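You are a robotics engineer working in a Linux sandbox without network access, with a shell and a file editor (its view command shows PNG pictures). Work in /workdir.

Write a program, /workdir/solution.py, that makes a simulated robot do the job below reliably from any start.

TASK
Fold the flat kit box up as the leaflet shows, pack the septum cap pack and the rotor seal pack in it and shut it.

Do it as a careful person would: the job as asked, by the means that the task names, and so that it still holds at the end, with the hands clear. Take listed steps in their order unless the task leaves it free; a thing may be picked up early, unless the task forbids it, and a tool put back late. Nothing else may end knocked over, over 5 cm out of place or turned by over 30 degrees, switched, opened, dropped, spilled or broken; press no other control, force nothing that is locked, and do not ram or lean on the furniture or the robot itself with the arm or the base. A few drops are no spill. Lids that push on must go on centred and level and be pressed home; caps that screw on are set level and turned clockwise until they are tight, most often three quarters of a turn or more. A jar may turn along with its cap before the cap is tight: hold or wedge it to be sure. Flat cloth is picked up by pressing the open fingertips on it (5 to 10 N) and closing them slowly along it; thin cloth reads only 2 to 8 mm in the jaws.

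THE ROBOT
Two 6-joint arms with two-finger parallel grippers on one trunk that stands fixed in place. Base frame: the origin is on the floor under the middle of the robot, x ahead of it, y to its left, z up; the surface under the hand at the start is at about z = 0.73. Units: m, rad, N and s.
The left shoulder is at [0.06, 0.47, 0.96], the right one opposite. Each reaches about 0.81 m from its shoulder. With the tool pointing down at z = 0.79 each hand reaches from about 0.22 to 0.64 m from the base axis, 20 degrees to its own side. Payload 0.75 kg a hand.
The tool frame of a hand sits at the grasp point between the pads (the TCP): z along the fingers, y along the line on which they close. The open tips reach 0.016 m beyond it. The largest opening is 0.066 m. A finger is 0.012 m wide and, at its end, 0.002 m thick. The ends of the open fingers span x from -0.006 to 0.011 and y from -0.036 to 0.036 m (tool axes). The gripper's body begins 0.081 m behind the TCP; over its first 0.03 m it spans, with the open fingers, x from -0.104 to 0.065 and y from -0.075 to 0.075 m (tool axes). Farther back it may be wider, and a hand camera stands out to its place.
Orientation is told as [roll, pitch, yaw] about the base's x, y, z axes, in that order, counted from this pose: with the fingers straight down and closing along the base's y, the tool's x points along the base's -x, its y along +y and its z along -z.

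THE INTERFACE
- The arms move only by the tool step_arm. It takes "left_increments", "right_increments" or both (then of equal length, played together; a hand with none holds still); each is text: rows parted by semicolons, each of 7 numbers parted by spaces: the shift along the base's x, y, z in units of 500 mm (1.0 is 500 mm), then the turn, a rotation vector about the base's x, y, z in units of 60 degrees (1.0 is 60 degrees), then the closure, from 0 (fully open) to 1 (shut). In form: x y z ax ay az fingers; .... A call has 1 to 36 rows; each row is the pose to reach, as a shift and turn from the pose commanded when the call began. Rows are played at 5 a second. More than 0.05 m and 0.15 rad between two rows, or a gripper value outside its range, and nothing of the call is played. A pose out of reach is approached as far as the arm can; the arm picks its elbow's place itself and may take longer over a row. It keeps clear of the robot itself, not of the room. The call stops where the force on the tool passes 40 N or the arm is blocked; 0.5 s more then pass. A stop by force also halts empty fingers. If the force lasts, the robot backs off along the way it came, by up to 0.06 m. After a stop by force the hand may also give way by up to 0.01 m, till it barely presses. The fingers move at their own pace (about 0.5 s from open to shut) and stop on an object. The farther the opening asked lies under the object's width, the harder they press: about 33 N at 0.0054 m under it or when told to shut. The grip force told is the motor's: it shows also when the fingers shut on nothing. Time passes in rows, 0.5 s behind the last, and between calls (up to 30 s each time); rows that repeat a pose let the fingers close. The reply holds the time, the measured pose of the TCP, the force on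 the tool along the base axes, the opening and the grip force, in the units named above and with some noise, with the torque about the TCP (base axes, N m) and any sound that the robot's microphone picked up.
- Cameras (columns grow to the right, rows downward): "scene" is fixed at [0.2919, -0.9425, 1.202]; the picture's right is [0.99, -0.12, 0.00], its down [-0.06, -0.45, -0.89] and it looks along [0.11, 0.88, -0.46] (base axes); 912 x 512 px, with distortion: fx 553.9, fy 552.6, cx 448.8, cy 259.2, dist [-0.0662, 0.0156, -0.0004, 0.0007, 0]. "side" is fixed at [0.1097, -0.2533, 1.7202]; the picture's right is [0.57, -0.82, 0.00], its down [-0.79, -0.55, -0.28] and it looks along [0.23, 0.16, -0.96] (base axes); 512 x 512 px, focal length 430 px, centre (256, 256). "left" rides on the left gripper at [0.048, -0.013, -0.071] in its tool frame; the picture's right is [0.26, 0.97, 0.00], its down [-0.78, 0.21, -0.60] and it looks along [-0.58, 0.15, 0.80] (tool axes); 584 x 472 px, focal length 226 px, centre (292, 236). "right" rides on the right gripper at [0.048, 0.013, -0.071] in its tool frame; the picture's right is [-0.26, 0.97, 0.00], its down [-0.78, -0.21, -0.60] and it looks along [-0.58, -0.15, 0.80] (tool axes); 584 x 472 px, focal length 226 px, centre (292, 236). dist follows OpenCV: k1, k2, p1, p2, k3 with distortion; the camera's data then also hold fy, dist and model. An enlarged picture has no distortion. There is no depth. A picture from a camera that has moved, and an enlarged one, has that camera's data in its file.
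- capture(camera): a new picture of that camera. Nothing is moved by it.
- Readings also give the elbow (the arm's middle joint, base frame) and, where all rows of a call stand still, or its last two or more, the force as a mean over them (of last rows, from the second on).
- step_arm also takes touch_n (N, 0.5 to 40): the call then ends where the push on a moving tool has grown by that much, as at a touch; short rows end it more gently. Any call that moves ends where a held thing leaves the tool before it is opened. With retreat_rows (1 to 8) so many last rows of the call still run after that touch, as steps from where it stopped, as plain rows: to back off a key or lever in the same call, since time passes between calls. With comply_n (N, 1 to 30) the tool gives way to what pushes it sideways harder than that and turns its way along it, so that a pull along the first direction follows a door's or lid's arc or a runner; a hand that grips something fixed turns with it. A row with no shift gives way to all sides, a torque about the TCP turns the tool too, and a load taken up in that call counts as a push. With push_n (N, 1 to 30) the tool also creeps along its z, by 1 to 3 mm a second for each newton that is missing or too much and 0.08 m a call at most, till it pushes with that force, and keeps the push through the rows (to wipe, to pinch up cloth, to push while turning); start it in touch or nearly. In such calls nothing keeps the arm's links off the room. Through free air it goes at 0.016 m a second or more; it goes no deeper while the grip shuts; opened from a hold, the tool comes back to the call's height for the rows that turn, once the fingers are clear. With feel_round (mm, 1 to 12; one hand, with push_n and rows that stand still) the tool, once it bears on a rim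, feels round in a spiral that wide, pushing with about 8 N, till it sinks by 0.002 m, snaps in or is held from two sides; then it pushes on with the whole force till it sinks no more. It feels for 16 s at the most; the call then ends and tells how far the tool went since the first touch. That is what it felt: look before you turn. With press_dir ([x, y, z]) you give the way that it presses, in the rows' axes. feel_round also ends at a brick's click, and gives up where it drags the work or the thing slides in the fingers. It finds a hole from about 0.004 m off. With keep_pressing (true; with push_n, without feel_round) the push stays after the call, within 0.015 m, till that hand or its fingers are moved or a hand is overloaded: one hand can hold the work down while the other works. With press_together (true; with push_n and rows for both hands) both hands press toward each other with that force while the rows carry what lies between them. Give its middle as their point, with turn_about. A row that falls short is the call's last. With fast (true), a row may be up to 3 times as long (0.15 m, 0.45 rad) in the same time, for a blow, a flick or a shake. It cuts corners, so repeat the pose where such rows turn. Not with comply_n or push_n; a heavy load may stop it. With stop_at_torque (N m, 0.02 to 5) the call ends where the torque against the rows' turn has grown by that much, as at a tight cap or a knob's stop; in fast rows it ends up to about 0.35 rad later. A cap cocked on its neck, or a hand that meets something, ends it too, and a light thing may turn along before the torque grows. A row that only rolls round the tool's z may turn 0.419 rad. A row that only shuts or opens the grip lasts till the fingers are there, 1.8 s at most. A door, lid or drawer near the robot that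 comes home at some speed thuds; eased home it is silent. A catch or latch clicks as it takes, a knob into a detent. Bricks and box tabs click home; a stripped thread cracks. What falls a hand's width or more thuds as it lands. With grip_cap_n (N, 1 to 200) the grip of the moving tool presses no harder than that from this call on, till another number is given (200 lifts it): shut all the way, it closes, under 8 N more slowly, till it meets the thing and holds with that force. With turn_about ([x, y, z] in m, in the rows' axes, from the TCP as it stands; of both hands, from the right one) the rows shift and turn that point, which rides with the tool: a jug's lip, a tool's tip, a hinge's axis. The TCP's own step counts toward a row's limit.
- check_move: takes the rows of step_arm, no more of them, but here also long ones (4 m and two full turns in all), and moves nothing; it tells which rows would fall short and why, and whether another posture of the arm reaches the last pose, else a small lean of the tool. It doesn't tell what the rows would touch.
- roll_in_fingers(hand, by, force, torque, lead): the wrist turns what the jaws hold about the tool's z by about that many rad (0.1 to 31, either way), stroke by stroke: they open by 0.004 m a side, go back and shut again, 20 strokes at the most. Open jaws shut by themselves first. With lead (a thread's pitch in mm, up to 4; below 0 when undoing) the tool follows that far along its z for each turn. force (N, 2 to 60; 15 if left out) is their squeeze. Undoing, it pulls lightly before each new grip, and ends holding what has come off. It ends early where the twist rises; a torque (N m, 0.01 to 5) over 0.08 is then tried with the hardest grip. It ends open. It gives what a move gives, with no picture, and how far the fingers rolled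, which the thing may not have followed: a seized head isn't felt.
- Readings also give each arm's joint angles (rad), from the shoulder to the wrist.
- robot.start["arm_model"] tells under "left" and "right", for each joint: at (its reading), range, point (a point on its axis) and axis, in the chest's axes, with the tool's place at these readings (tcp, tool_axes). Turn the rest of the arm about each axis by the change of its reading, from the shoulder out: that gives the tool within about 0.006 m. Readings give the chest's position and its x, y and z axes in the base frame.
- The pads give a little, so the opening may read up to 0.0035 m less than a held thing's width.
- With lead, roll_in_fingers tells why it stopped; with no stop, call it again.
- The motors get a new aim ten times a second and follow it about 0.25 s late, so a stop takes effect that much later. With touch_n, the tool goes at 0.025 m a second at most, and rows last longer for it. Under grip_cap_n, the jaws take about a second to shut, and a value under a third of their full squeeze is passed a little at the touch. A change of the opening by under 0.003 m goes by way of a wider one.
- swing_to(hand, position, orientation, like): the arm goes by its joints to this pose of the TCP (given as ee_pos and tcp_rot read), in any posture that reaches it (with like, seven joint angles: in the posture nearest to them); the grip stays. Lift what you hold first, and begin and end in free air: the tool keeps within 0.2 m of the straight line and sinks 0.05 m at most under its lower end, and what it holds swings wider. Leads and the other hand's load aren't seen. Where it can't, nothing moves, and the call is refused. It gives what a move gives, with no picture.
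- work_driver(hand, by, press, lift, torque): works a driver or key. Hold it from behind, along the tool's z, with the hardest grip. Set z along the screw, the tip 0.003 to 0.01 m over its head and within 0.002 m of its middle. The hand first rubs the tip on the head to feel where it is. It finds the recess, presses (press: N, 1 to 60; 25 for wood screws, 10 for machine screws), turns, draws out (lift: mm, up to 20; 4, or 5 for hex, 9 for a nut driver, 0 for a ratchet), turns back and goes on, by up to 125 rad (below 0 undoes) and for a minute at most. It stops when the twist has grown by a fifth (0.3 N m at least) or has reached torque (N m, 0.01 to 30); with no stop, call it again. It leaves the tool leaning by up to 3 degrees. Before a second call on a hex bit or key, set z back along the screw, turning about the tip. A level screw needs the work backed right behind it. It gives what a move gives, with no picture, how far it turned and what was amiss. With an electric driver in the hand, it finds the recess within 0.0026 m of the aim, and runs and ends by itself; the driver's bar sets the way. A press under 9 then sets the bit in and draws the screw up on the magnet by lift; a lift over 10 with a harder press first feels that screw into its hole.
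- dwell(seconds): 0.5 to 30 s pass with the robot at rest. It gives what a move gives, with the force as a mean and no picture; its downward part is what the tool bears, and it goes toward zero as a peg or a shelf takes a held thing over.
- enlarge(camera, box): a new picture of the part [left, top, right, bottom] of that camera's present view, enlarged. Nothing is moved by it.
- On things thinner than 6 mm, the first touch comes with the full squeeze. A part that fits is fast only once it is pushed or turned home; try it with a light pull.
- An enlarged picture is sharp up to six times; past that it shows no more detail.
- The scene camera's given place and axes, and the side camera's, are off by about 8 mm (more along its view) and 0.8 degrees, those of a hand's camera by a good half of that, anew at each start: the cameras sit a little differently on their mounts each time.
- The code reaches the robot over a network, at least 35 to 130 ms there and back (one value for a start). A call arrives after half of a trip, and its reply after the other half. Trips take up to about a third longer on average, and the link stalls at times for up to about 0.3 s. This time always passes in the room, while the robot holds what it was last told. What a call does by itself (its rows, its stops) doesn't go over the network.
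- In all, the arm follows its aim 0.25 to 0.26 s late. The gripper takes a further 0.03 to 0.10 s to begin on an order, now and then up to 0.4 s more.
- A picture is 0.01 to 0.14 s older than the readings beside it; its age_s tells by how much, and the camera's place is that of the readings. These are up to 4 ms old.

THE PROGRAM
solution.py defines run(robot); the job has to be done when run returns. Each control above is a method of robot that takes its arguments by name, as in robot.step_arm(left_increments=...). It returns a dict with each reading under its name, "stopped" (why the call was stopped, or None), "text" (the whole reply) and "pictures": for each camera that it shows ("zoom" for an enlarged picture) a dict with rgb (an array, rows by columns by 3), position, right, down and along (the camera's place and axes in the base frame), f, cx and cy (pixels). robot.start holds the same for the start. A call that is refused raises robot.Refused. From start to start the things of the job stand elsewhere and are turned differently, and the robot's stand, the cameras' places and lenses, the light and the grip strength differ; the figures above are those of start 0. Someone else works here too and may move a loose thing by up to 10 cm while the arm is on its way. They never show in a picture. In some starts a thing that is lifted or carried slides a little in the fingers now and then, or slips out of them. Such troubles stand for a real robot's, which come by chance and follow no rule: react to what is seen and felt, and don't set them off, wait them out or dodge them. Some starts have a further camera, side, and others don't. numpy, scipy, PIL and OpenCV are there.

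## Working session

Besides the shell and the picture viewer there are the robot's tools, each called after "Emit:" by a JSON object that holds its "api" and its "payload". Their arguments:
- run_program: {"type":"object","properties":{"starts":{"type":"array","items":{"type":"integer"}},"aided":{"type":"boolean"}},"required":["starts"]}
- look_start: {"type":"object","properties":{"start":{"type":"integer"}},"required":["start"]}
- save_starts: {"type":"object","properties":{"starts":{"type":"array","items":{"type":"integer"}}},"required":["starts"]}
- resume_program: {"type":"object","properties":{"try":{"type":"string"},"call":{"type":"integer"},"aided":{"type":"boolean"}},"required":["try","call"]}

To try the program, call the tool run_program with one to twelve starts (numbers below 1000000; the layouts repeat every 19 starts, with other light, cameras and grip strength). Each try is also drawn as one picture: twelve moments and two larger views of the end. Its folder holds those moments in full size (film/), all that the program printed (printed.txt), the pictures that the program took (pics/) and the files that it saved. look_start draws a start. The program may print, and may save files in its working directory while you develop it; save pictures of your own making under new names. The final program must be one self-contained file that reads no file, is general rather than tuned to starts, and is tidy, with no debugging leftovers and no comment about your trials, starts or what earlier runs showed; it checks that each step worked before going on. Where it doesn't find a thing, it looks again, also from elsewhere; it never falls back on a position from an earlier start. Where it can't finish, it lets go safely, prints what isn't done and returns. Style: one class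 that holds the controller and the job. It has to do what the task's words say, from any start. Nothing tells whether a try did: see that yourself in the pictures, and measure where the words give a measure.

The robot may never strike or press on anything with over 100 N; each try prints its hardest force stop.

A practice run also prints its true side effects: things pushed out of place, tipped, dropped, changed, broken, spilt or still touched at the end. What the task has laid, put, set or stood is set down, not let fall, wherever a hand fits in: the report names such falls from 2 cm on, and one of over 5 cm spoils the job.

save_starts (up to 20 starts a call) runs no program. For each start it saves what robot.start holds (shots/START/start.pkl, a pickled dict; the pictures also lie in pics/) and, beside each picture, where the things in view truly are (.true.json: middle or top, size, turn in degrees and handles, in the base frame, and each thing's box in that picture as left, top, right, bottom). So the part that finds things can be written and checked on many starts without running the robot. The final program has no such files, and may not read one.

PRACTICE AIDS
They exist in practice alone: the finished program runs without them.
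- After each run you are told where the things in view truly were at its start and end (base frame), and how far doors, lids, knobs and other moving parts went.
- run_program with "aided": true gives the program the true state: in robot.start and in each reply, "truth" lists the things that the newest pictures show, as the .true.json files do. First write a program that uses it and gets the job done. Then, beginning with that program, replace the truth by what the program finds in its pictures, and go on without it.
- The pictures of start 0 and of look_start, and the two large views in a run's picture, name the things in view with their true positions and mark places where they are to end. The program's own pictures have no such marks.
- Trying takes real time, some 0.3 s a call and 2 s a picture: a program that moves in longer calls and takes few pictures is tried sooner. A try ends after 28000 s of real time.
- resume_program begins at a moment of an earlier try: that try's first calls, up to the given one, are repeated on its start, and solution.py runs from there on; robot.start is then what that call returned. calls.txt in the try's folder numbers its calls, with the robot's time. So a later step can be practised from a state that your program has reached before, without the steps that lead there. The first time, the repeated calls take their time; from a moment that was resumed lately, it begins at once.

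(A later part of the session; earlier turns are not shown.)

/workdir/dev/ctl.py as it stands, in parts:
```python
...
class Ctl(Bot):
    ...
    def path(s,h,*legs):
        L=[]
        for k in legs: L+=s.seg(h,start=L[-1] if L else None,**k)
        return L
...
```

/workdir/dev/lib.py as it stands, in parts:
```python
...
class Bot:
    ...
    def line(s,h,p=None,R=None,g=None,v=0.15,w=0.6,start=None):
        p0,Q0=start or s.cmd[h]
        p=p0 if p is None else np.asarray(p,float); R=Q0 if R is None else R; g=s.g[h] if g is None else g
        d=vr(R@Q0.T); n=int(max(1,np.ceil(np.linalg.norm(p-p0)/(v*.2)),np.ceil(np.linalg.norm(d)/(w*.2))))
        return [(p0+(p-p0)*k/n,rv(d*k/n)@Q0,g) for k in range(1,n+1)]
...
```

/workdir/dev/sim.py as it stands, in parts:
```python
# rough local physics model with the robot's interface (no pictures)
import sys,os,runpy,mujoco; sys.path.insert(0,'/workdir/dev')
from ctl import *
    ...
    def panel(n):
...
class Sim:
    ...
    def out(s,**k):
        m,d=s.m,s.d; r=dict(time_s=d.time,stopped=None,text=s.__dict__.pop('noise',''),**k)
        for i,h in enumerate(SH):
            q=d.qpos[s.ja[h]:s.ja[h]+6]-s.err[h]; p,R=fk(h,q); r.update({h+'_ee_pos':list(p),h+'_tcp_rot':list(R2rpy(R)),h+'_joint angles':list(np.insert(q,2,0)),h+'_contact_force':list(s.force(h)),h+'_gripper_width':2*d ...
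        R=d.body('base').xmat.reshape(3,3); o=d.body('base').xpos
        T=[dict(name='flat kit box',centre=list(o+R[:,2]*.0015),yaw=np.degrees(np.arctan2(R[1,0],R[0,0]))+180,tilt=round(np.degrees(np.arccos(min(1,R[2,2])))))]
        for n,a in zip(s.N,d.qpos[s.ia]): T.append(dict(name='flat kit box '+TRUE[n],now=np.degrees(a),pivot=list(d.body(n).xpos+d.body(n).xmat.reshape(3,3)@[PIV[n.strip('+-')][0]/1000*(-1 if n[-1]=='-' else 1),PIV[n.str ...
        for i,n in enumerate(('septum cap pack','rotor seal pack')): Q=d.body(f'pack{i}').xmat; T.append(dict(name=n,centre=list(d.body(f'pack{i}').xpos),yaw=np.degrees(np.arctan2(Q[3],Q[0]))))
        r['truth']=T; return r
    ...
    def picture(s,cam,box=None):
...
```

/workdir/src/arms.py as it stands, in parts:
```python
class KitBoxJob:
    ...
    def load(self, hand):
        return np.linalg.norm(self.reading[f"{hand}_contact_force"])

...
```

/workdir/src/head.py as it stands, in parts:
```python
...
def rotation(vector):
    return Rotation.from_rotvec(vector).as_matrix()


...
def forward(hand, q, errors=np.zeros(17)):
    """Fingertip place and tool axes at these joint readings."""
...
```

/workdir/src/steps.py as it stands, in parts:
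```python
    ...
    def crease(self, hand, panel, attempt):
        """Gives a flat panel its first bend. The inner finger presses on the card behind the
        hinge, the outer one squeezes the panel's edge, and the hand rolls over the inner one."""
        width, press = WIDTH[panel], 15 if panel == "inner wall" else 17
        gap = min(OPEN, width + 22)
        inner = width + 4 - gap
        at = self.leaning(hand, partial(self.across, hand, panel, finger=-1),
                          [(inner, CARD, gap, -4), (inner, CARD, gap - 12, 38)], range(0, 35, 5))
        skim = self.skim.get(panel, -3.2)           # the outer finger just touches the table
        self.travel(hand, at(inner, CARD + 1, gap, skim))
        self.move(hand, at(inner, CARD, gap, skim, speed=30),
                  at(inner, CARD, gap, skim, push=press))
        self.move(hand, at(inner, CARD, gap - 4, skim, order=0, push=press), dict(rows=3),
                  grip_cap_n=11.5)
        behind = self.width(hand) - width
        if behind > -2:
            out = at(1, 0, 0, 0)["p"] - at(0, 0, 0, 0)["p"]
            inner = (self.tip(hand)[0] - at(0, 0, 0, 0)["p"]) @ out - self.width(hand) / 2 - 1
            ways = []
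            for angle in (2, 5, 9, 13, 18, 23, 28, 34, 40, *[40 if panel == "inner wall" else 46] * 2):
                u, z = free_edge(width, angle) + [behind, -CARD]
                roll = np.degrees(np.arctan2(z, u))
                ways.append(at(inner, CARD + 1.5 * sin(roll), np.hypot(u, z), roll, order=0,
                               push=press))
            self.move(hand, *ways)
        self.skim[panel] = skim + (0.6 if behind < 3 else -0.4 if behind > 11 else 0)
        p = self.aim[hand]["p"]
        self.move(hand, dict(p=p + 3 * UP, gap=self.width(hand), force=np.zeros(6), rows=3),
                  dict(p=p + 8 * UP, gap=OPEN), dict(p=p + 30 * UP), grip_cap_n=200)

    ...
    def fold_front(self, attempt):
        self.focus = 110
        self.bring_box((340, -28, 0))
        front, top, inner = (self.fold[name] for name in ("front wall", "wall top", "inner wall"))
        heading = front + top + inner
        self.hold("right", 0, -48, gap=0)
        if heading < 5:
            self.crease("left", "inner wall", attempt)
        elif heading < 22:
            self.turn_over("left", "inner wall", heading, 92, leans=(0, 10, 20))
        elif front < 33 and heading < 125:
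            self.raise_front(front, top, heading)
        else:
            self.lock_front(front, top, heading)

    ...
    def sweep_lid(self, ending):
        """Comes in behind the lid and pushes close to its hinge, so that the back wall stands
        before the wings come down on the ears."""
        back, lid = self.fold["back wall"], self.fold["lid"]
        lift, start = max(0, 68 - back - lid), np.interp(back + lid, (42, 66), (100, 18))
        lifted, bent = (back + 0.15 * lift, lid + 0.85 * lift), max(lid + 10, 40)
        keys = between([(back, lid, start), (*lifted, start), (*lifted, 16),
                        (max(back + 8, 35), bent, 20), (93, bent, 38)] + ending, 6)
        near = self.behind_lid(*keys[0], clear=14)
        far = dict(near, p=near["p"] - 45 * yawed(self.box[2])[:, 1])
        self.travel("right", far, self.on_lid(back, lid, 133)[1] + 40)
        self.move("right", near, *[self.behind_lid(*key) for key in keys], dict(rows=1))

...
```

View /workdir/tmp/b.png

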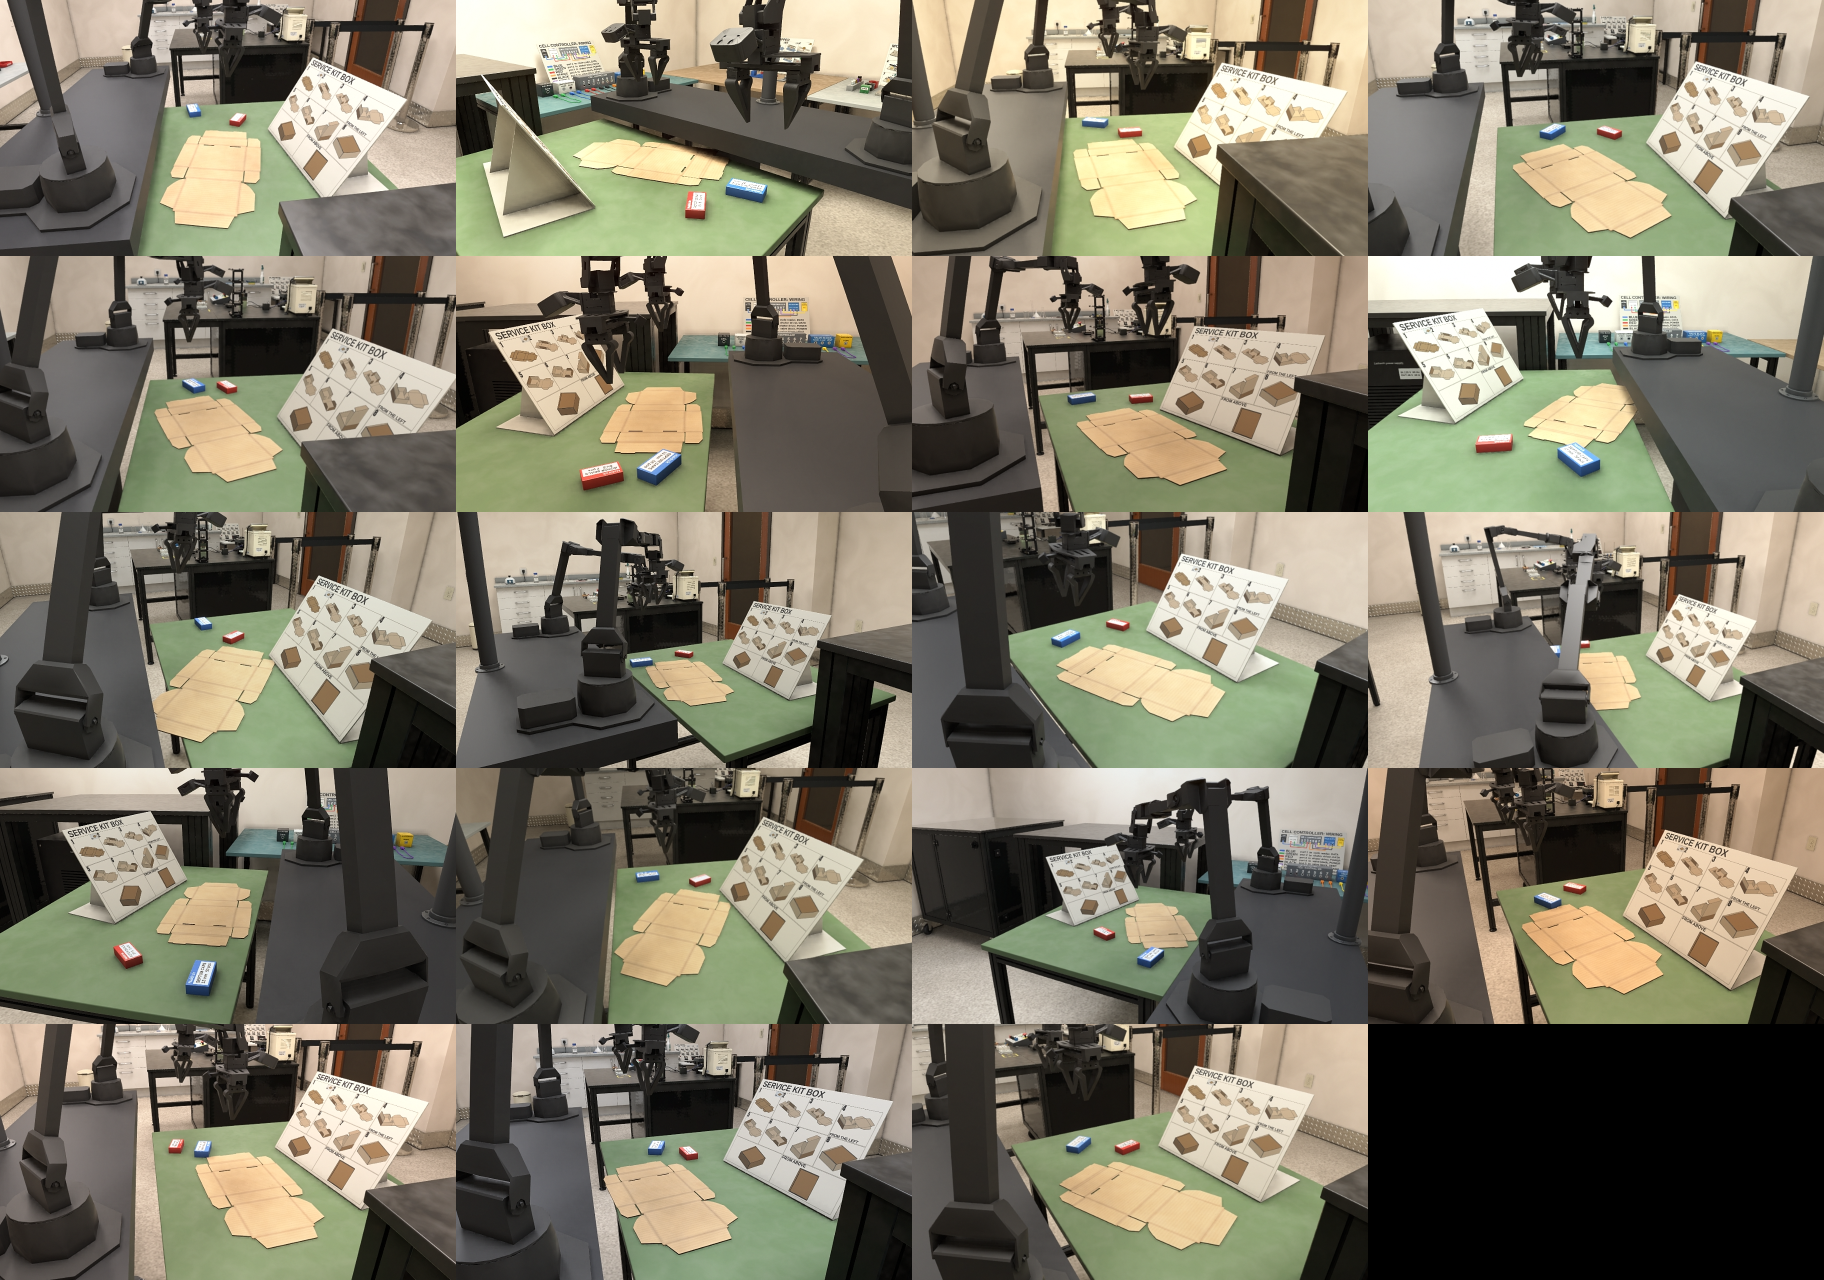

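```bash
cd /workdir && grep -n "def campred" -A8 dev/ctl.py; grep -n "SIGC\|def aim" dev/ctl.py | head; ls runs/060_start14; python - <<'E'
import pickle,glob
L=pickle.load(open(sorted(glob.glob('runs/060_start14/looks/*.pkl'))[20],'rb'))
for k,p in L['pics'].items(): print(k,{a:b for a,b in p.items() if a!='rgb'})
print(L['T']['septum cap pack']); print(L['T']['flat kit box']); print(L['T']['lid'])
S=pickle.load(open('shots/1/start.pkl','rb'))
for k,p in S['pictures'].items(): print(k,{a:b for a,b in p.items() if a!='rgb'})
E
grep -n -A12 "^47[3-9] " runs/060_start14/trace.txt | cut -c1-200 | head -20
```

```text
9:def campred(d,th):
10-    p0,Q0=fk(d['h'],d['q']);p1,Q1=tfk(d['h'],d['q'],th); cl=d['R'].T@(d['c']-d['p'])
11-    return np.r_[p1+Q1@(cl+th[6:9])-(p0+Q0@cl),vr(Q1@rv(th[9:12])@Q0.T)]
12-def sag(q):
13-    a=np.sin(q[1]+OFF); e=np.sin(q[1]+q[2]); return np.array([0,.018*a+.009*e,.003*e,0,0,0])
14-class Ctl(Bot):
15-    def __init__(s,robot,state=None):
16-        super().__init__(robot)
17-        s.th={h:np.zeros(17) for h in s.cmd}; s.obs={h:[] for h in s.cmd}; s.f={h:np.zeros(3) for h in s.cmd}; s.bias={h:np.zeros(6) for h in s.cmd}
4:SIGC=np.r_[[.03,.012,.012,.05,.05,.05],[.004]*3,[.008]*3,[.005]*3,[.008]*2]
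68:        f=lambda th:np.concatenate([d['L']@(campred(d,th)-d['x']) for d in s.obs[h]]+[th/SIGC])
69:        s.th[h]=least_squares(f,s.th[h],x_scale=SIGC,loss='soft_l1',f_scale=2).x
84:def aim(tilt,az,roll):
calls.txt
film
film.png
log.txt
looks
pics
printed.txt
solution.py
trace.txt
left {'position': array([0.3655, 0.1469, 0.9235]), 'right': array([ 0.9709,  0.2296, -0.0692]), 'down': array([ 0.2058, -0.6504,  0.7311]), 'along': array([ 0.1229, -0.724 , -0.6788]), 'f': 226.5, 'cx': 292.0, 'cy': 236.0, 'age_s': 0.118}
right {'position': array([ 0.3776, -0.2477,  0.9214]), 'right': array([-0.9667,  0.251 ,  0.0496]), 'down': array([0.21  , 0.6676, 0.7143]), 'along': array([ 0.1461,  0.701 , -0.6981]), 'f': 226.5, 'cx': 292.0, 'cy': 236.0, 'age_s': 0.124}
scene {'position': array([-0.0223,  1.0388,  1.2473]), 'right': array([-0.9003, -0.4352,  0.    ]), 'down': array([-0.1396,  0.2888, -0.9471]), 'along': array([ 0.4122, -0.8527, -0.3208]), 'f': 1886.7, 'cx': 340.4, 'cy': 158.9, 'age_s': 0.122}
{'name': 'septum cap pack', 'centre': [0.474, 0.177, 0.742], 'size': [0.09, 0.048, 0.024], 'yaw': 90.0, 'tilt': 0, 'foot_top_z': [0.73, 0.754]}
{'name': 'flat kit box', 'centre': [0.38, -0.073, 0.732], 'size': [0.163, 0.143, 0.003], 'yaw': -168.0, 'tilt': 0, 'foot_top_z': [0.73, 0.733]}
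{'name': 'flat kit box lid', 'centre': [0.419, -0.255, 0.731], 'moves': 'turns', 'axis': [-0.98, -0.21, 0.0], 'pivot': [0.405, -0.189, 0.732], 'now': 0.0, 'shut_open': [90.0, 0.0]}
scene {'position': array([0.8926, 0.5474, 1.1314]), 'right': array([-0.6669,  0.7451,  0.    ]), 'down': array([ 0.2518,  0.2254, -0.9412]), 'along': array([-0.7013, -0.6277, -0.338 ]), 'f': 652.5, 'cx': 448.8, 'cy': 259.2, 'fy': 651.1, 'dist': array([-0.0662,  0.0156, -0.0004,  0.0007,  0.    ]), 'model': 'radial', 'age_s': 0.063}
right {'position': array([ 0.2967, -0.0585,  1.0627]), 'right': array([ 0.251 ,  0.9678, -0.0178]), 'down': array([ 0.7829, -0.1922,  0.5916]), 'along': array([ 0.5692, -0.1624, -0.806 ]), 'f': 226.5, 'cx': 292.0, 'cy': 236.0, 'age_s': 0.04}
left {'position': array([0.405 , 0.3104, 1.0594]), 'right': array([-0.2542,  0.9671,  0.0072]), 'down': array([0.7824, 0.2013, 0.5893]), 'along': array([ 0.5684,  0.1555, -0.8079]), 'f': 226.5, 'cx': 292.0, 'cy': 236.0, 'age_s': 0.027}
side {'position': array([-0.0254,  0.0911,  2.0732]), 'right': array([-0.1452, -0.9894,  0.    ]), 'down': array([-0.9569,  0.1404, -0.2542]), 'along': array([ 0.2515, -0.0369, -0.9672]), 'f': 677.6, 'cx': 256.0, 'cy': 256.0, 'age_s': 0.072}
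335:473 brace/hold l at[34 62 55] e[1 -3 -2] dR[-0.2 -0.1 0.8] F20 w29.9/30.0 g0 box[0 1 -1] 
336:474 sweep_lid/travel r at[-30 -192  56] e[2 -1 1] dR[-0.2 -0.3 -0.2] F8 w30.0/30.0 g0 box[0 1 -1] 
337:475 shut/sweep_lid r at[-30 -19 94] e[-2 -3 -2] dR[-0.2 0.7 0. ] F11 w30.0/30.0 g0 box[0 1 0] back=90 lid=49 nbe=90
338:476 shut l at[20 110 97] e[-6 1 -6] dR[0.3 1.1 -0.1] F11 w29.9/30.0 g0 box[-8 40 -1] back=80 lid=44
339:477 shut r at[-30 -11 82] e[-2 1 1] dR[0.1 0.3 0.3] F12 w30.0/30.0 g0 box[-8 40 -1] back=86 lid=47
340:478 shut l at[20 56 81] e[5 8 -4] dR[0.1 0.8 1.5] F11 w30.1/30.0 g0 box[-6 40 -1] flap=114
341:479 shut l at[20 65 61] e[2 9 -8] dR[0.6 1.3 1.6] F4 w30.1/30.0 g0 r at[-30 -5 64] e[-1 5 14] dR[1.3 0.3 -0.1] F20 w30.3/30.0 g1 box[-6 41 -1] back=90 lid=53 flap=122
342-480 shut l at[0 50 76] e[3 5 -5] dR[0.5 0.9 0.9] F11 w0.0/0.0 g24 box[-4 42 -1] lid=56 flap=147
343-481 shut l at[0 50 51] e[3 3 0] dR[0.1 0.2 1. ] F28 w0.0/0.0 g23 box[-3 41 -1] back=87 lid=64 flap=138
344-482 shut r at[-30 -41 128] e[-6 -3 -6] dR[-0.5 1.  0.3] F14 w29.9/30.0 g0 box[-3 41 -1] top=92 in=88 lid=38 flap=78 nbe=88
345-483 shut l at[0 60 75] e[-3 2 -5] dR[0. 0.9 0.3] F13 w0.0/0.0 g24 box[-3 41 -1] back=63
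346-484 l at[ 2 155 116] e[-3 2 -3] dR[-0.  0.8 0. ] F6 w65.9/66.0 g0 r at[ -2 -295 116] e[-6 -1 -5] dR[-0.6 1.5 -0.1] F10 w65.8/66.0 g0 box[-4 41 -1] lid=32
347-# 488 t=933 shut the lid: top=91 in=88 back=63 lid=32 flap=78 [396.  89.   3.]
348-489 hold/travel l at[34 62 64] e[-4 2 -4] dR[0.2 0.9 0.1] F5 w30.0/30.0 g0 box[0 0 -1] back=48
349-490 brace/hold l at[34 62 55] e[0 0 0] dR[0.1 -0.4 0.6] F26 w30.3/30.0 g1 box[2 -2 -1] 
350-491 sweep_lid/travel r at[-30 -156  70] e[-6 0 -2] dR[-0.1 0.7 0.7] F4 w29.8/30.0 g0 box[2 -2 -1] 
351-492 shut/sweep_lid r at[-30 -19 94] e[4 -1 3] dR[0.2 -0.1 -0.6] F11 w29.7/30.0 g0 box[3 -2 -1] back=90 lid=50 nbe=90
352-493 shut l at[20 108 89] e[-1 1 1] dR[-0.1 0.2 -0.1] F12 w29.9/30.0 g0 box[0 5 -1] back=88
353-494 shut r at[-30 -11 82] e[2 2 4] dR[0.6 -0.1 -0.2] F13 w30.2/30.0 g0 box[0 5 -1] back=90 lid=60
```

```bash
mkdir -p /workdir/tmp && cd /workdir && cat > dev/col1.py <<'E'
import sys,glob,pickle,cv2,numpy as np
# chromaticity histograms (log R/G against log G/B) of looks
tiles=[]
for d,n in [('060_start1',230),('060_start6',300),('057_start2',150),('058_start7',150),('059_start16',300),('059_start12',300),('058_start15',150),('056_start5',200)]:
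    fs=sorted(glob.glob(f'/workdir/runs/{d}/looks/*.pkl')); f=min(fs,key=lambda f:abs(int(f[-8:-4])-n)); L=pickle.load(open(f,'rb')); row=[]
    for k in('left','scene'):
        im=cv2.imdecode(L['pics'][k]['rgb'],1); f=cv2.GaussianBlur(im.astype('f'),(0,0),.8)+3
        a=np.log(f[...,0]/f[...,1]); b=np.log(f[...,1]/f[...,2])
        H=np.histogram2d(b.ravel(),a.ravel(),bins=220,range=[[-.3,.9],[-.5,.7]])[0]; 
        C=np.stack([np.histogram2d(b.ravel(),a.ravel(),bins=220,range=[[-.3,.9],[-.5,.7]],weights=f[...,c].ravel())[0] for c in(2,1,0)],-1)/(H[...,None]+1e-6)
        w=np.clip(np.log1p(H)/3,0,1)[...,None]; T=(C*w+255*(1-w)).astype('u1')[::-1].copy()
        cv2.line(T,(92,0),(92,220),(255,0,0)); cv2.line(T,(0,165),(220,165),(255,0,0))
        row+=[cv2.resize(im[...,::-1],(im.shape[1]*220//im.shape[0],220),interpolation=cv2.INTER_AREA),T]
    tiles.append(np.hstack(row))
cv2.imwrite('/workdir/tmp/a.png',np.hstack([np.vstack(tiles[:4]),np.vstack(tiles[4:])]))
E
python dev/col1.py
```

```text
(no output)
```

View /workdir/tmp/a.png

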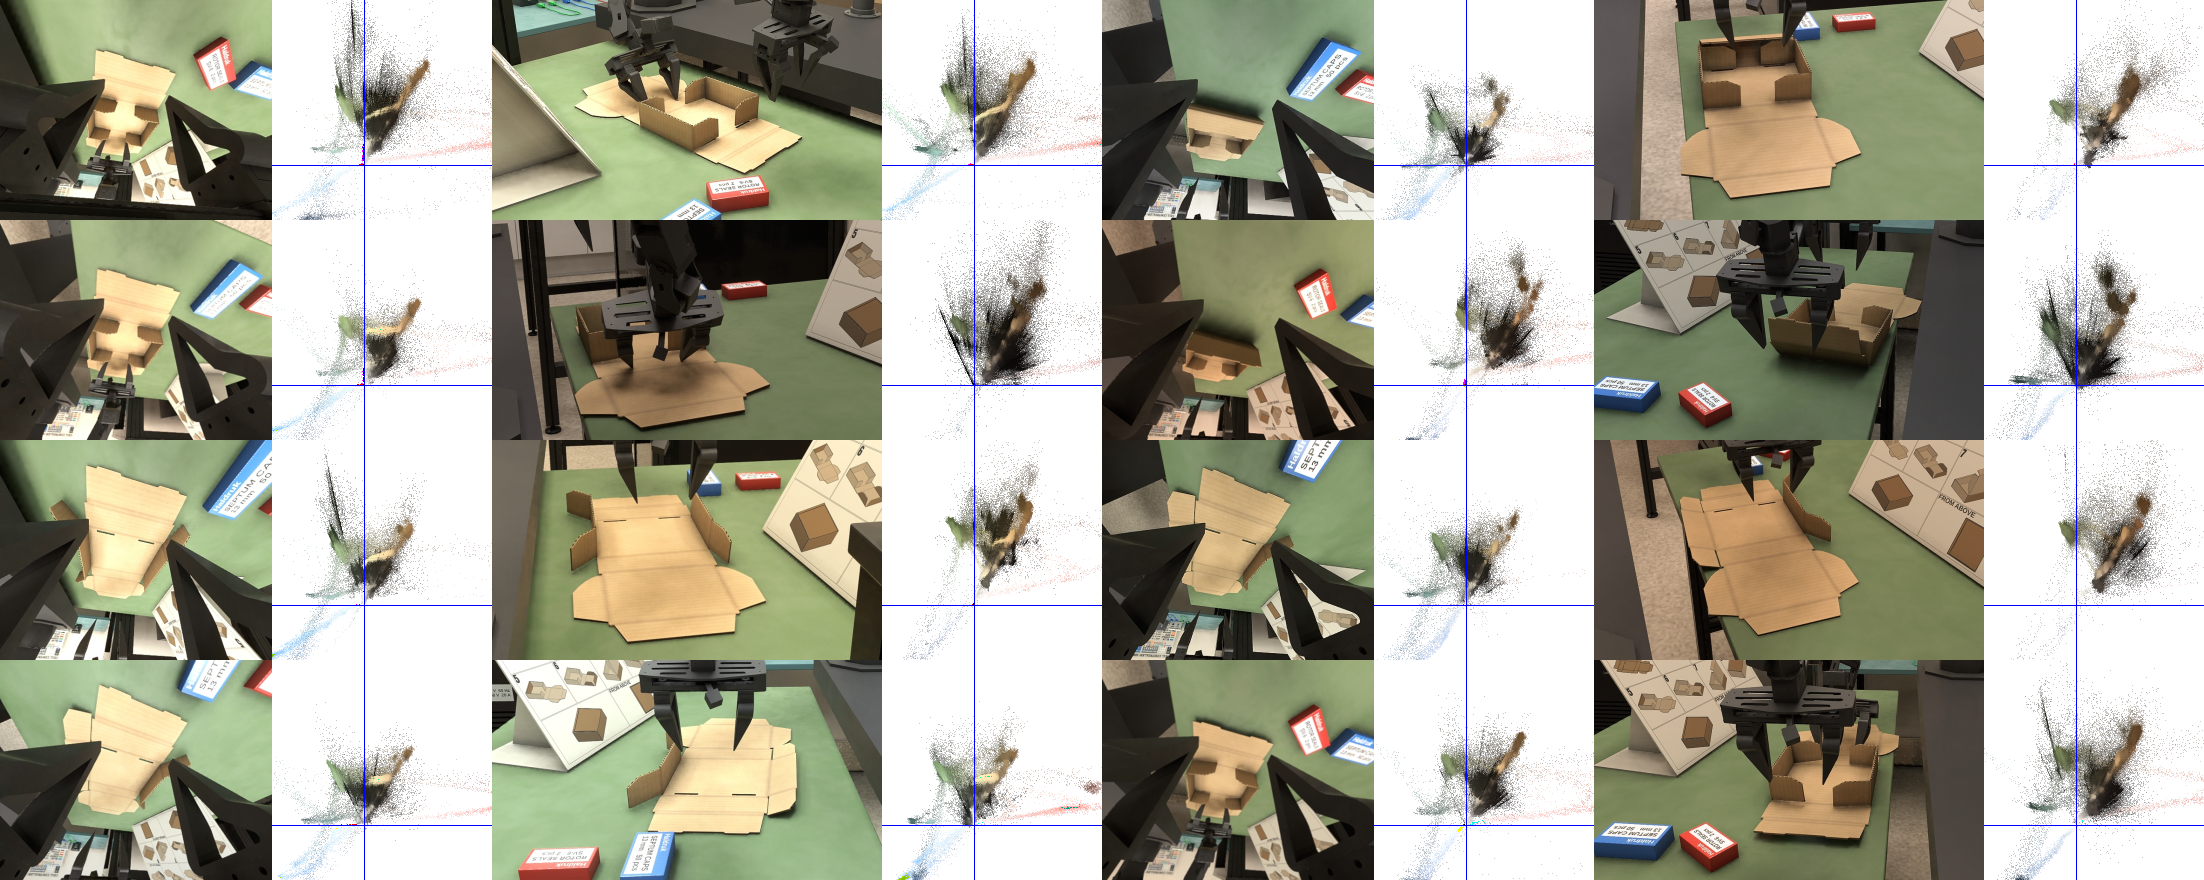

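```bash
cd /workdir && cat > src/sight.py <<'E'


# ---------------------------------------------------------------------- the blank in pictures
# A "state" holds the box's x, y and yaw and then the hinge angle of every panel. A "view" is a
# picture with its camera (place, axes, f, centre) and the maps that are worked out from it.

NAMES = list(PANELS)
HINGE = {name: 3 + i for i, name in enumerate(NAMES)}      # a hinge angle's place in a state
DIRECTIONS = 8                                             # bins for the direction of edges


def rise(value, low, high):
    return np.clip((value - low) / (high - low), 0, 1)


def blurred(image, sigma):
    return cv2.GaussianBlur(image, (0, 0), sigma)


def pixel(image, uv):
    """Values of a map at picture coordinates, interpolated; 0 outside."""
    flat = (uv - 0.5).astype(np.float32).reshape(-1, uv.shape[-2], 2)
    return cv2.remap(image, flat, None, cv2.INTER_LINEAR).reshape(uv.shape[:-1] + image.shape[2:])


def panel_at(points):
    """Number of the panel that covers each point of the flat blank; -1 for none."""
    cells = np.clip(points + [140, 300], 0, [279, 489]).astype(np.int16)
    return PANEL_MAP[cells[..., 1], cells[..., 0]]


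def draw_panel_map():
    image = np.full((490, 280), -1, np.int8)
    for i, (*_, outline) in enumerate(PANELS.values()):
        corners = np.round((np.array(outline) + [139.5, 299.5]) * 16).astype(np.int32)
        cv2.fillPoly(image, [corners], i, shift=4)
    return image


def sample_edges(step):
    """Points along all outlines: panel, place, outward way and the hinge there (0 for none)."""
    slots = [(0, [(x, 63), (x, 68), (x + 37, 68), (x + 37, 63)]) for x in (-63, 26)]
    rows = []
    for i, outline in list(enumerate(panel[3] for panel in PANELS.values())) + slots:
        for a, b in zip(np.array(outline, float), np.roll(outline, -1, 0)):
            length = np.linalg.norm(b - a)
            out, count = np.array([b[1] - a[1], a[0] - b[0]]) / length, round(length / step)
            for part in (np.arange(count) + 0.5) / max(count, 1):
                point = a + (b - a) * part
                other = panel_at(point + 1.4 * out)
                joined = other >= 0 and PANELS[NAMES[max(i, other)]][0] == NAMES[min(i, other)]
                rows.append((i, *point, 0, *out, 0, max(i, other) if joined else 0))
    rows = np.array(rows, np.float32)
    return rows[:, 0].astype(int), rows[:, 1:4], rows[:, 4:7], rows[:, 7].astype(int)


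PANEL_MAP = draw_panel_map()
COARSE_EDGES, FINE_EDGES = sample_edges(13), sample_edges(5)


def panel_frames(states):
    """Axes and origins that take the flat blank's points to the world: per state and panel."""
    angles = np.radians(states[:, 2:]).astype(np.float32)
    axes = np.zeros((len(states), len(NAMES), 3, 3), np.float32)
    origins = np.zeros((len(states), len(NAMES), 3), np.float32)
    for i, (parent, hinge, outward, _) in enumerate(PANELS.values()):
        spin = np.cross(np.eye(3), np.cross([*outward, 0], UP) if parent else UP)
        angle = angles[:, i + 1 if parent else 0, None, None]
        turn = np.eye(3) + np.sin(angle) * spin + (1 - np.cos(angle)) * (spin @ spin)
        if parent:
            j, pivot = NAMES.index(parent), np.float32([*hinge, 0])
            axes[:, i] = axes[:, j] @ turn
            origins[:, i] = origins[:, j] + (axes[:, j] - axes[:, i]) @ pivot
        else:
            axes[:, i], origins[:, i, :2], origins[:, i, 2] = turn, states[:, :2], CARD / 2
    return axes, origins


def edge_points(states, edges, eye):
    """Edge samples on the faces that are turned to the eye: their places, their outward ways and
    their faces' normals, per state."""
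    panels, points, outs, hinges = edges
    axes, origins = (part[:, panels] for part in panel_frames(states))
    place = np.einsum("npij,pj->npi", axes, points) + origins
    out = np.einsum("npij,pj->npi", axes, outs)
    face = np.sign(np.einsum("npi,npi->np", np.float32(eye) - place, axes[..., 2]))[..., None]
    mitre = np.tan(np.radians(np.clip(states[:, 3 + hinges, None], -100, 100), dtype="f") / 2)
    return place + CARD / 2 * face * (axes[..., 2] - mitre * out), out, face * axes[..., 2]


def in_sight(states, edges, places, eye):
    """Whether each edge sample is an edge at all, and no other panel hides it from the eye."""
    panels, _, _, hinges = edges
    seen = (hinges == 0) | (np.abs(states[:, 3 + hinges]) > 25)
    axes, origins = panel_frames(states)
    for i in range(1, len(NAMES)):
        local = (places - origins[:, i, None]) @ axes[:, i]
        source = (np.float32(eye) - origins[:, i, None]) @ axes[:, i]
        n, p = np.nonzero(seen & (local[..., 2] * np.sign(source[..., 2]) < -0.5) & (panels != i))
        a, b = local[n, p], source[n, 0]
        seen[n, p] = panel_at(a[:, :2] + (b - a)[:, :2] * (a[:, 2:] / (a - b)[:, 2:])) != i
    return seen


def project(view, points):
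    local = (points - np.float32(view["place"])) @ np.float32(view["axes"])
    return local[..., :2] * (view["f"] / np.maximum(local[..., 2:], 1)) + np.float32(view["centre"])


def nudged(view, change):
    """The view with its camera shifted and turned a little."""
    return dict(view, place=view["place"] + change[:3], axes=rotation(change[3:]) @ view["axes"])


def read_picture(picture):
    """Maps of a picture: tone (brightness and two hues, counted from the table's), and how
    surely each pixel is table, card, or at least not hidden by the dark robot."""
    red, green, blue = cv2.split(np.log(blurred(picture["rgb"].astype(np.float32), 0.7) + 5))
    tone = cv2.merge([green, red - green, green - blue])
    greenest = (tone[..., 2] - tone[..., 1] > 0.3) & (tone[..., 1] < 0.02) & (green > 4.2)
    if greenest.sum() < 2000:
        return None
    tone -= np.median(tone[greenest][::7], axis=0)
    light, warm, yellow = cv2.split(tone)
    table = rise(warm - 0.3 * yellow, 0.14, 0.08) * rise(yellow, -0.2, -0.12)
    card = (rise(warm, 0.1, 0.16) * rise(warm, 0.85, 0.7) * rise(yellow, -0.16, -0.08)
            * rise(warm + yellow + 0.55 * np.minimum(light + 0.3, 0), 0.02, 0.14))
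    robot = (light < -0.55) & (card < 0.5) & (table < 0.5)
    robot = cv2.morphologyEx(robot.astype(np.uint8), cv2.MORPH_OPEN, np.ones((5, 5)))
    known = 1 - cv2.dilate(robot, np.ones((7, 7))).astype(np.float32)
    return dict(tone=tone, table=table * known, card=card * known, known=known, f=picture["f"],
                centre=np.array([picture["cx"], picture["cy"]]))
E
cat > dev/vis.py <<'E'
# offline access to recorded looks
import sys,glob,pickle,cv2,numpy as np,time,os
sys.path.insert(0,'/workdir/dev')
np.set_printoptions(precision=1,suppress=True,linewidth=220)
def load(parts=('head','sight')):
    g={}; exec(compile('\n'.join(open(f'/workdir/src/{p}.py').read() for p in parts),'core','exec'),g); return g
G=load(); globals().update({k:v for k,v in G.items() if k[:2]!='__'})
SHORT={n:''.join(w[0] for w in n.split()) for n in PANELS}; SHORT.update({'flap':'flap','lid':'lid','front wall':'front','back wall':'back','wall top':'top','inner wall':'in'})
def files(d): return sorted(glob.glob(f'/workdir/runs/{d}/looks/*.pkl'))
def getlook(f):
    if ':' in f: d,n=f.split(':'); f=min(files(d),key=lambda f:abs(int(f[-8:-4])-int(n)))
    L=pickle.load(open(f,'rb')); L['id']=f.split('/')[-3]+':'+str(int(f[-8:-4]))
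    for p in L['pics'].values(): p['rgb']=cv2.imdecode(p['rgb'],1)
    L['state']=np.r_[L['box'],[L['fold'][n] for n in NAMES]]; return L
def camera(L,k,errors=None):
    p=L['pics'][k]; place=p['position']*1000-TABLE; axes=np.column_stack([p['right'],p['down'],p['along']])
    if k in HANDS:
        r=L['reading']; R=Rotation.from_euler('xyz',r[k+'_tcp_rot']).as_matrix()@TOOL_DOWN; t=np.array(r[k+'_ee_pos'])*1000-TABLE
        e=L['errors'][k] if errors is None else errors; q=np.delete(np.array(r[k+'_joint angles']),2); P,Q=forward(k,q,e)
        place=P+Q@(R.T@(place-t)-TIP+e[6:9]); axes=Q@rotation(e[9:12])@R.T@axes
    return dict(place=place,axes=axes)
def mkview(L,k):
    v=read_picture(L['pics'][k])
    return v and dict(v,**camera(L,k),rgb=L['pics'][k]['rgb'],name=k)
def overlay(v,st,sc=2,col=(0,255,255),im=None):
    im=cv2.resize(v['rgb'][...,::-1],None,fx=sc,fy=sc,interpolation=cv2.INTER_CUBIC) if im is None else im
    P,o,n=edge_points(st[None],FINE_EDGES,v['place']); s=in_sight(st[None],FINE_EDGES,P,v['place'])
    for u in project(v,P[s])*sc-.5:
        if np.abs(u).max()<5000: cv2.circle(im,tuple(np.round(u*8).astype(int)),8,col,-1,cv2.LINE_AA,3)
    return im
def grid(ims,cols,h=400,out='/workdir/tmp/a.png'):
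    ims=[cv2.resize(i,(i.shape[1]*h//i.shape[0],h),interpolation=cv2.INTER_AREA) for i in ims]
    rows=[np.hstack(ims[i:i+cols]) for i in range(0,len(ims),cols)]; W=max(r.shape[1] for r in rows)
    cv2.imwrite(out,np.vstack([np.pad(r,((0,0),(0,W-r.shape[1]),(0,0))) for r in rows]))
def classim(v): return (np.dstack([1-v['known'],v['table'],v['card']])*200).astype('u1')
E
cat > dev/v1.py <<'E'
from vis import *
ims=[]
for a in ['060_start1:230','060_start6:330','057_start2:150','059_start12:364','060_start14:488','058_start7:150']:
    L=getlook(a)
    for k in('left','scene'):
        t=time.time(); v=mkview(L,k); ims+=[overlay(v,L['state']),classim(v)]
print(time.time()-t,len(COARSE_EDGES[0]),len(FINE_EDGES[0]))
grid(ims,4,300)
E
python dev/v1.py
```

```text
0.06003546714782715 410 1073
```

View /workdir/tmp/a.png

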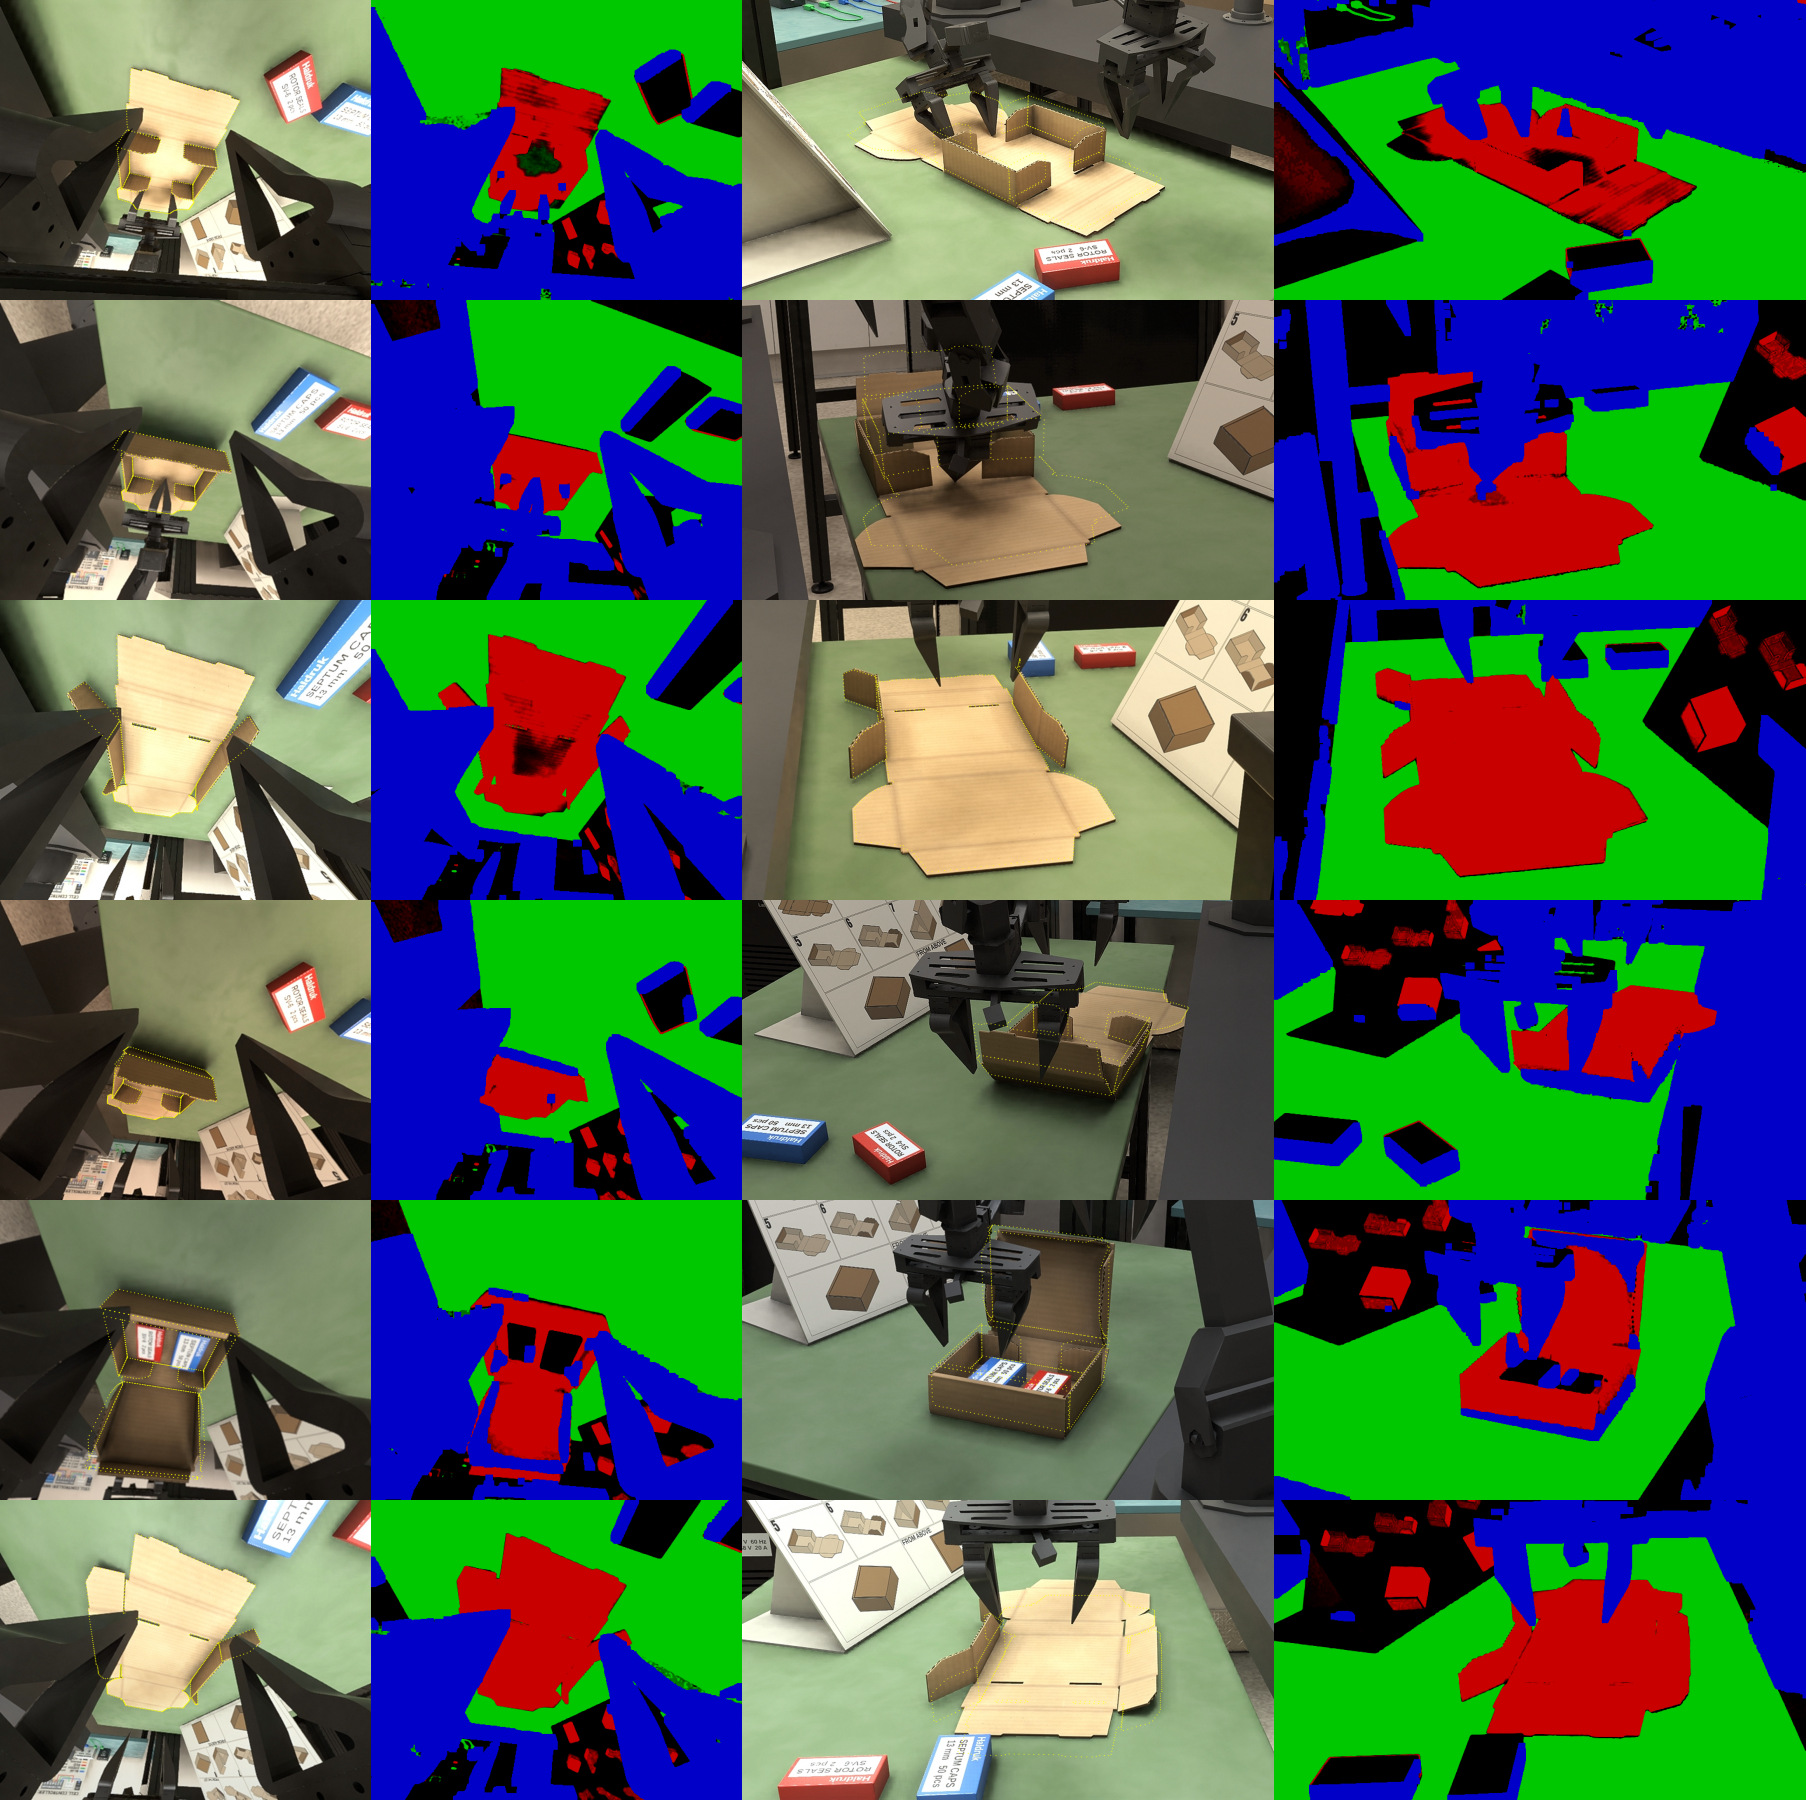

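```bash
cd /workdir && cat > dev/v2.py <<'E'
from vis import *
import random; random.seed(1)
fs=[f for d in('059_start*','060_start*','058_start*','057_start*') for f in files(d)]; random.shuffle(fs)
C=[];Rb=[];Tb=[]
for f in fs[:260]:
    L=getlook(f)
    if L['tag']=='calib': continue
    for k in HANDS:
        if k in L['holding'] or L['reading'][k+'_gripper_width']<.064: continue
        v=mkview(L,k)
        if not v: continue
        ax,o=panel_frames(L['state'][None]); m=np.zeros((472,584),'u1')
        for i,p in enumerate(PANELS.values()):
            W=np.c_[p[3],np.zeros(len(p[3]))]@ax[0,i].T+o[0,i]
            if ((W-v['place'])@v['axes'][:,2]).min()>20: cv2.fillPoly(m,[np.round(project(v,W)).astype('i4')],1)
        free=np.zeros_like(m); free[:150]=1; free[:380,235:335]=1
        fing=np.zeros_like(m); fl=np.array([[(170,190),(20,200),(10,330),(60,330)],[(375,240),(400,400),(440,400),(400,280)]])
        if k=='right': fl[...,0]=584-fl[...,0]
        cv2.fillPoly(fing,list(fl),1)
        if L['holding']: free[250:]=0
        free[340:]=0
        c=cv2.erode(m,np.ones((7,7)))&free; sh=cv2.dilate(m,np.ones((31,31)))&~cv2.dilate(m,np.ones((7,7)))&free; sh[150:]=0; sh[:,:200]=0; sh[:,384:]=0
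        C.append(v['tone'][c>0][::11]); Rb.append(v['tone'][fing>0][::11]); Tb.append(v['tone'][sh>0][::5])
C,Rb,Tb=map(np.vstack,(C,Rb,Tb)); print(len(C),len(Rb),len(Tb))
def H(X,fx,fy,rx,ry): return np.clip(np.log1p(np.histogram2d(fy(X),fx(X),bins=400,range=[ry,rx])[0])/4,0,1)[::-1]*255
ims=[]
for fx,fy,rx,ry in[(lambda X:X[:,0],lambda X:X[:,1]+X[:,2],(-3,1),(-.6,1.4)),(lambda X:X[:,0],lambda X:X[:,1],(-3,1),(-.2,.8)),(lambda X:X[:,1],lambda X:X[:,2],(-.2,.8),(-.5,.5))]:
    im=np.dstack([H(X,fx,fy,rx,ry) for X in(Rb,Tb,C)]).astype('u1')
    for i in range(0,400,40 if rx[0]>-1 else 50): im[:,i]|=60
    for i in range(0,400,40): im[i]|=60
    ims.append(im)
grid(ims,3,600)
E
python dev/v2.py
```

```text
940148 465012 66252
```

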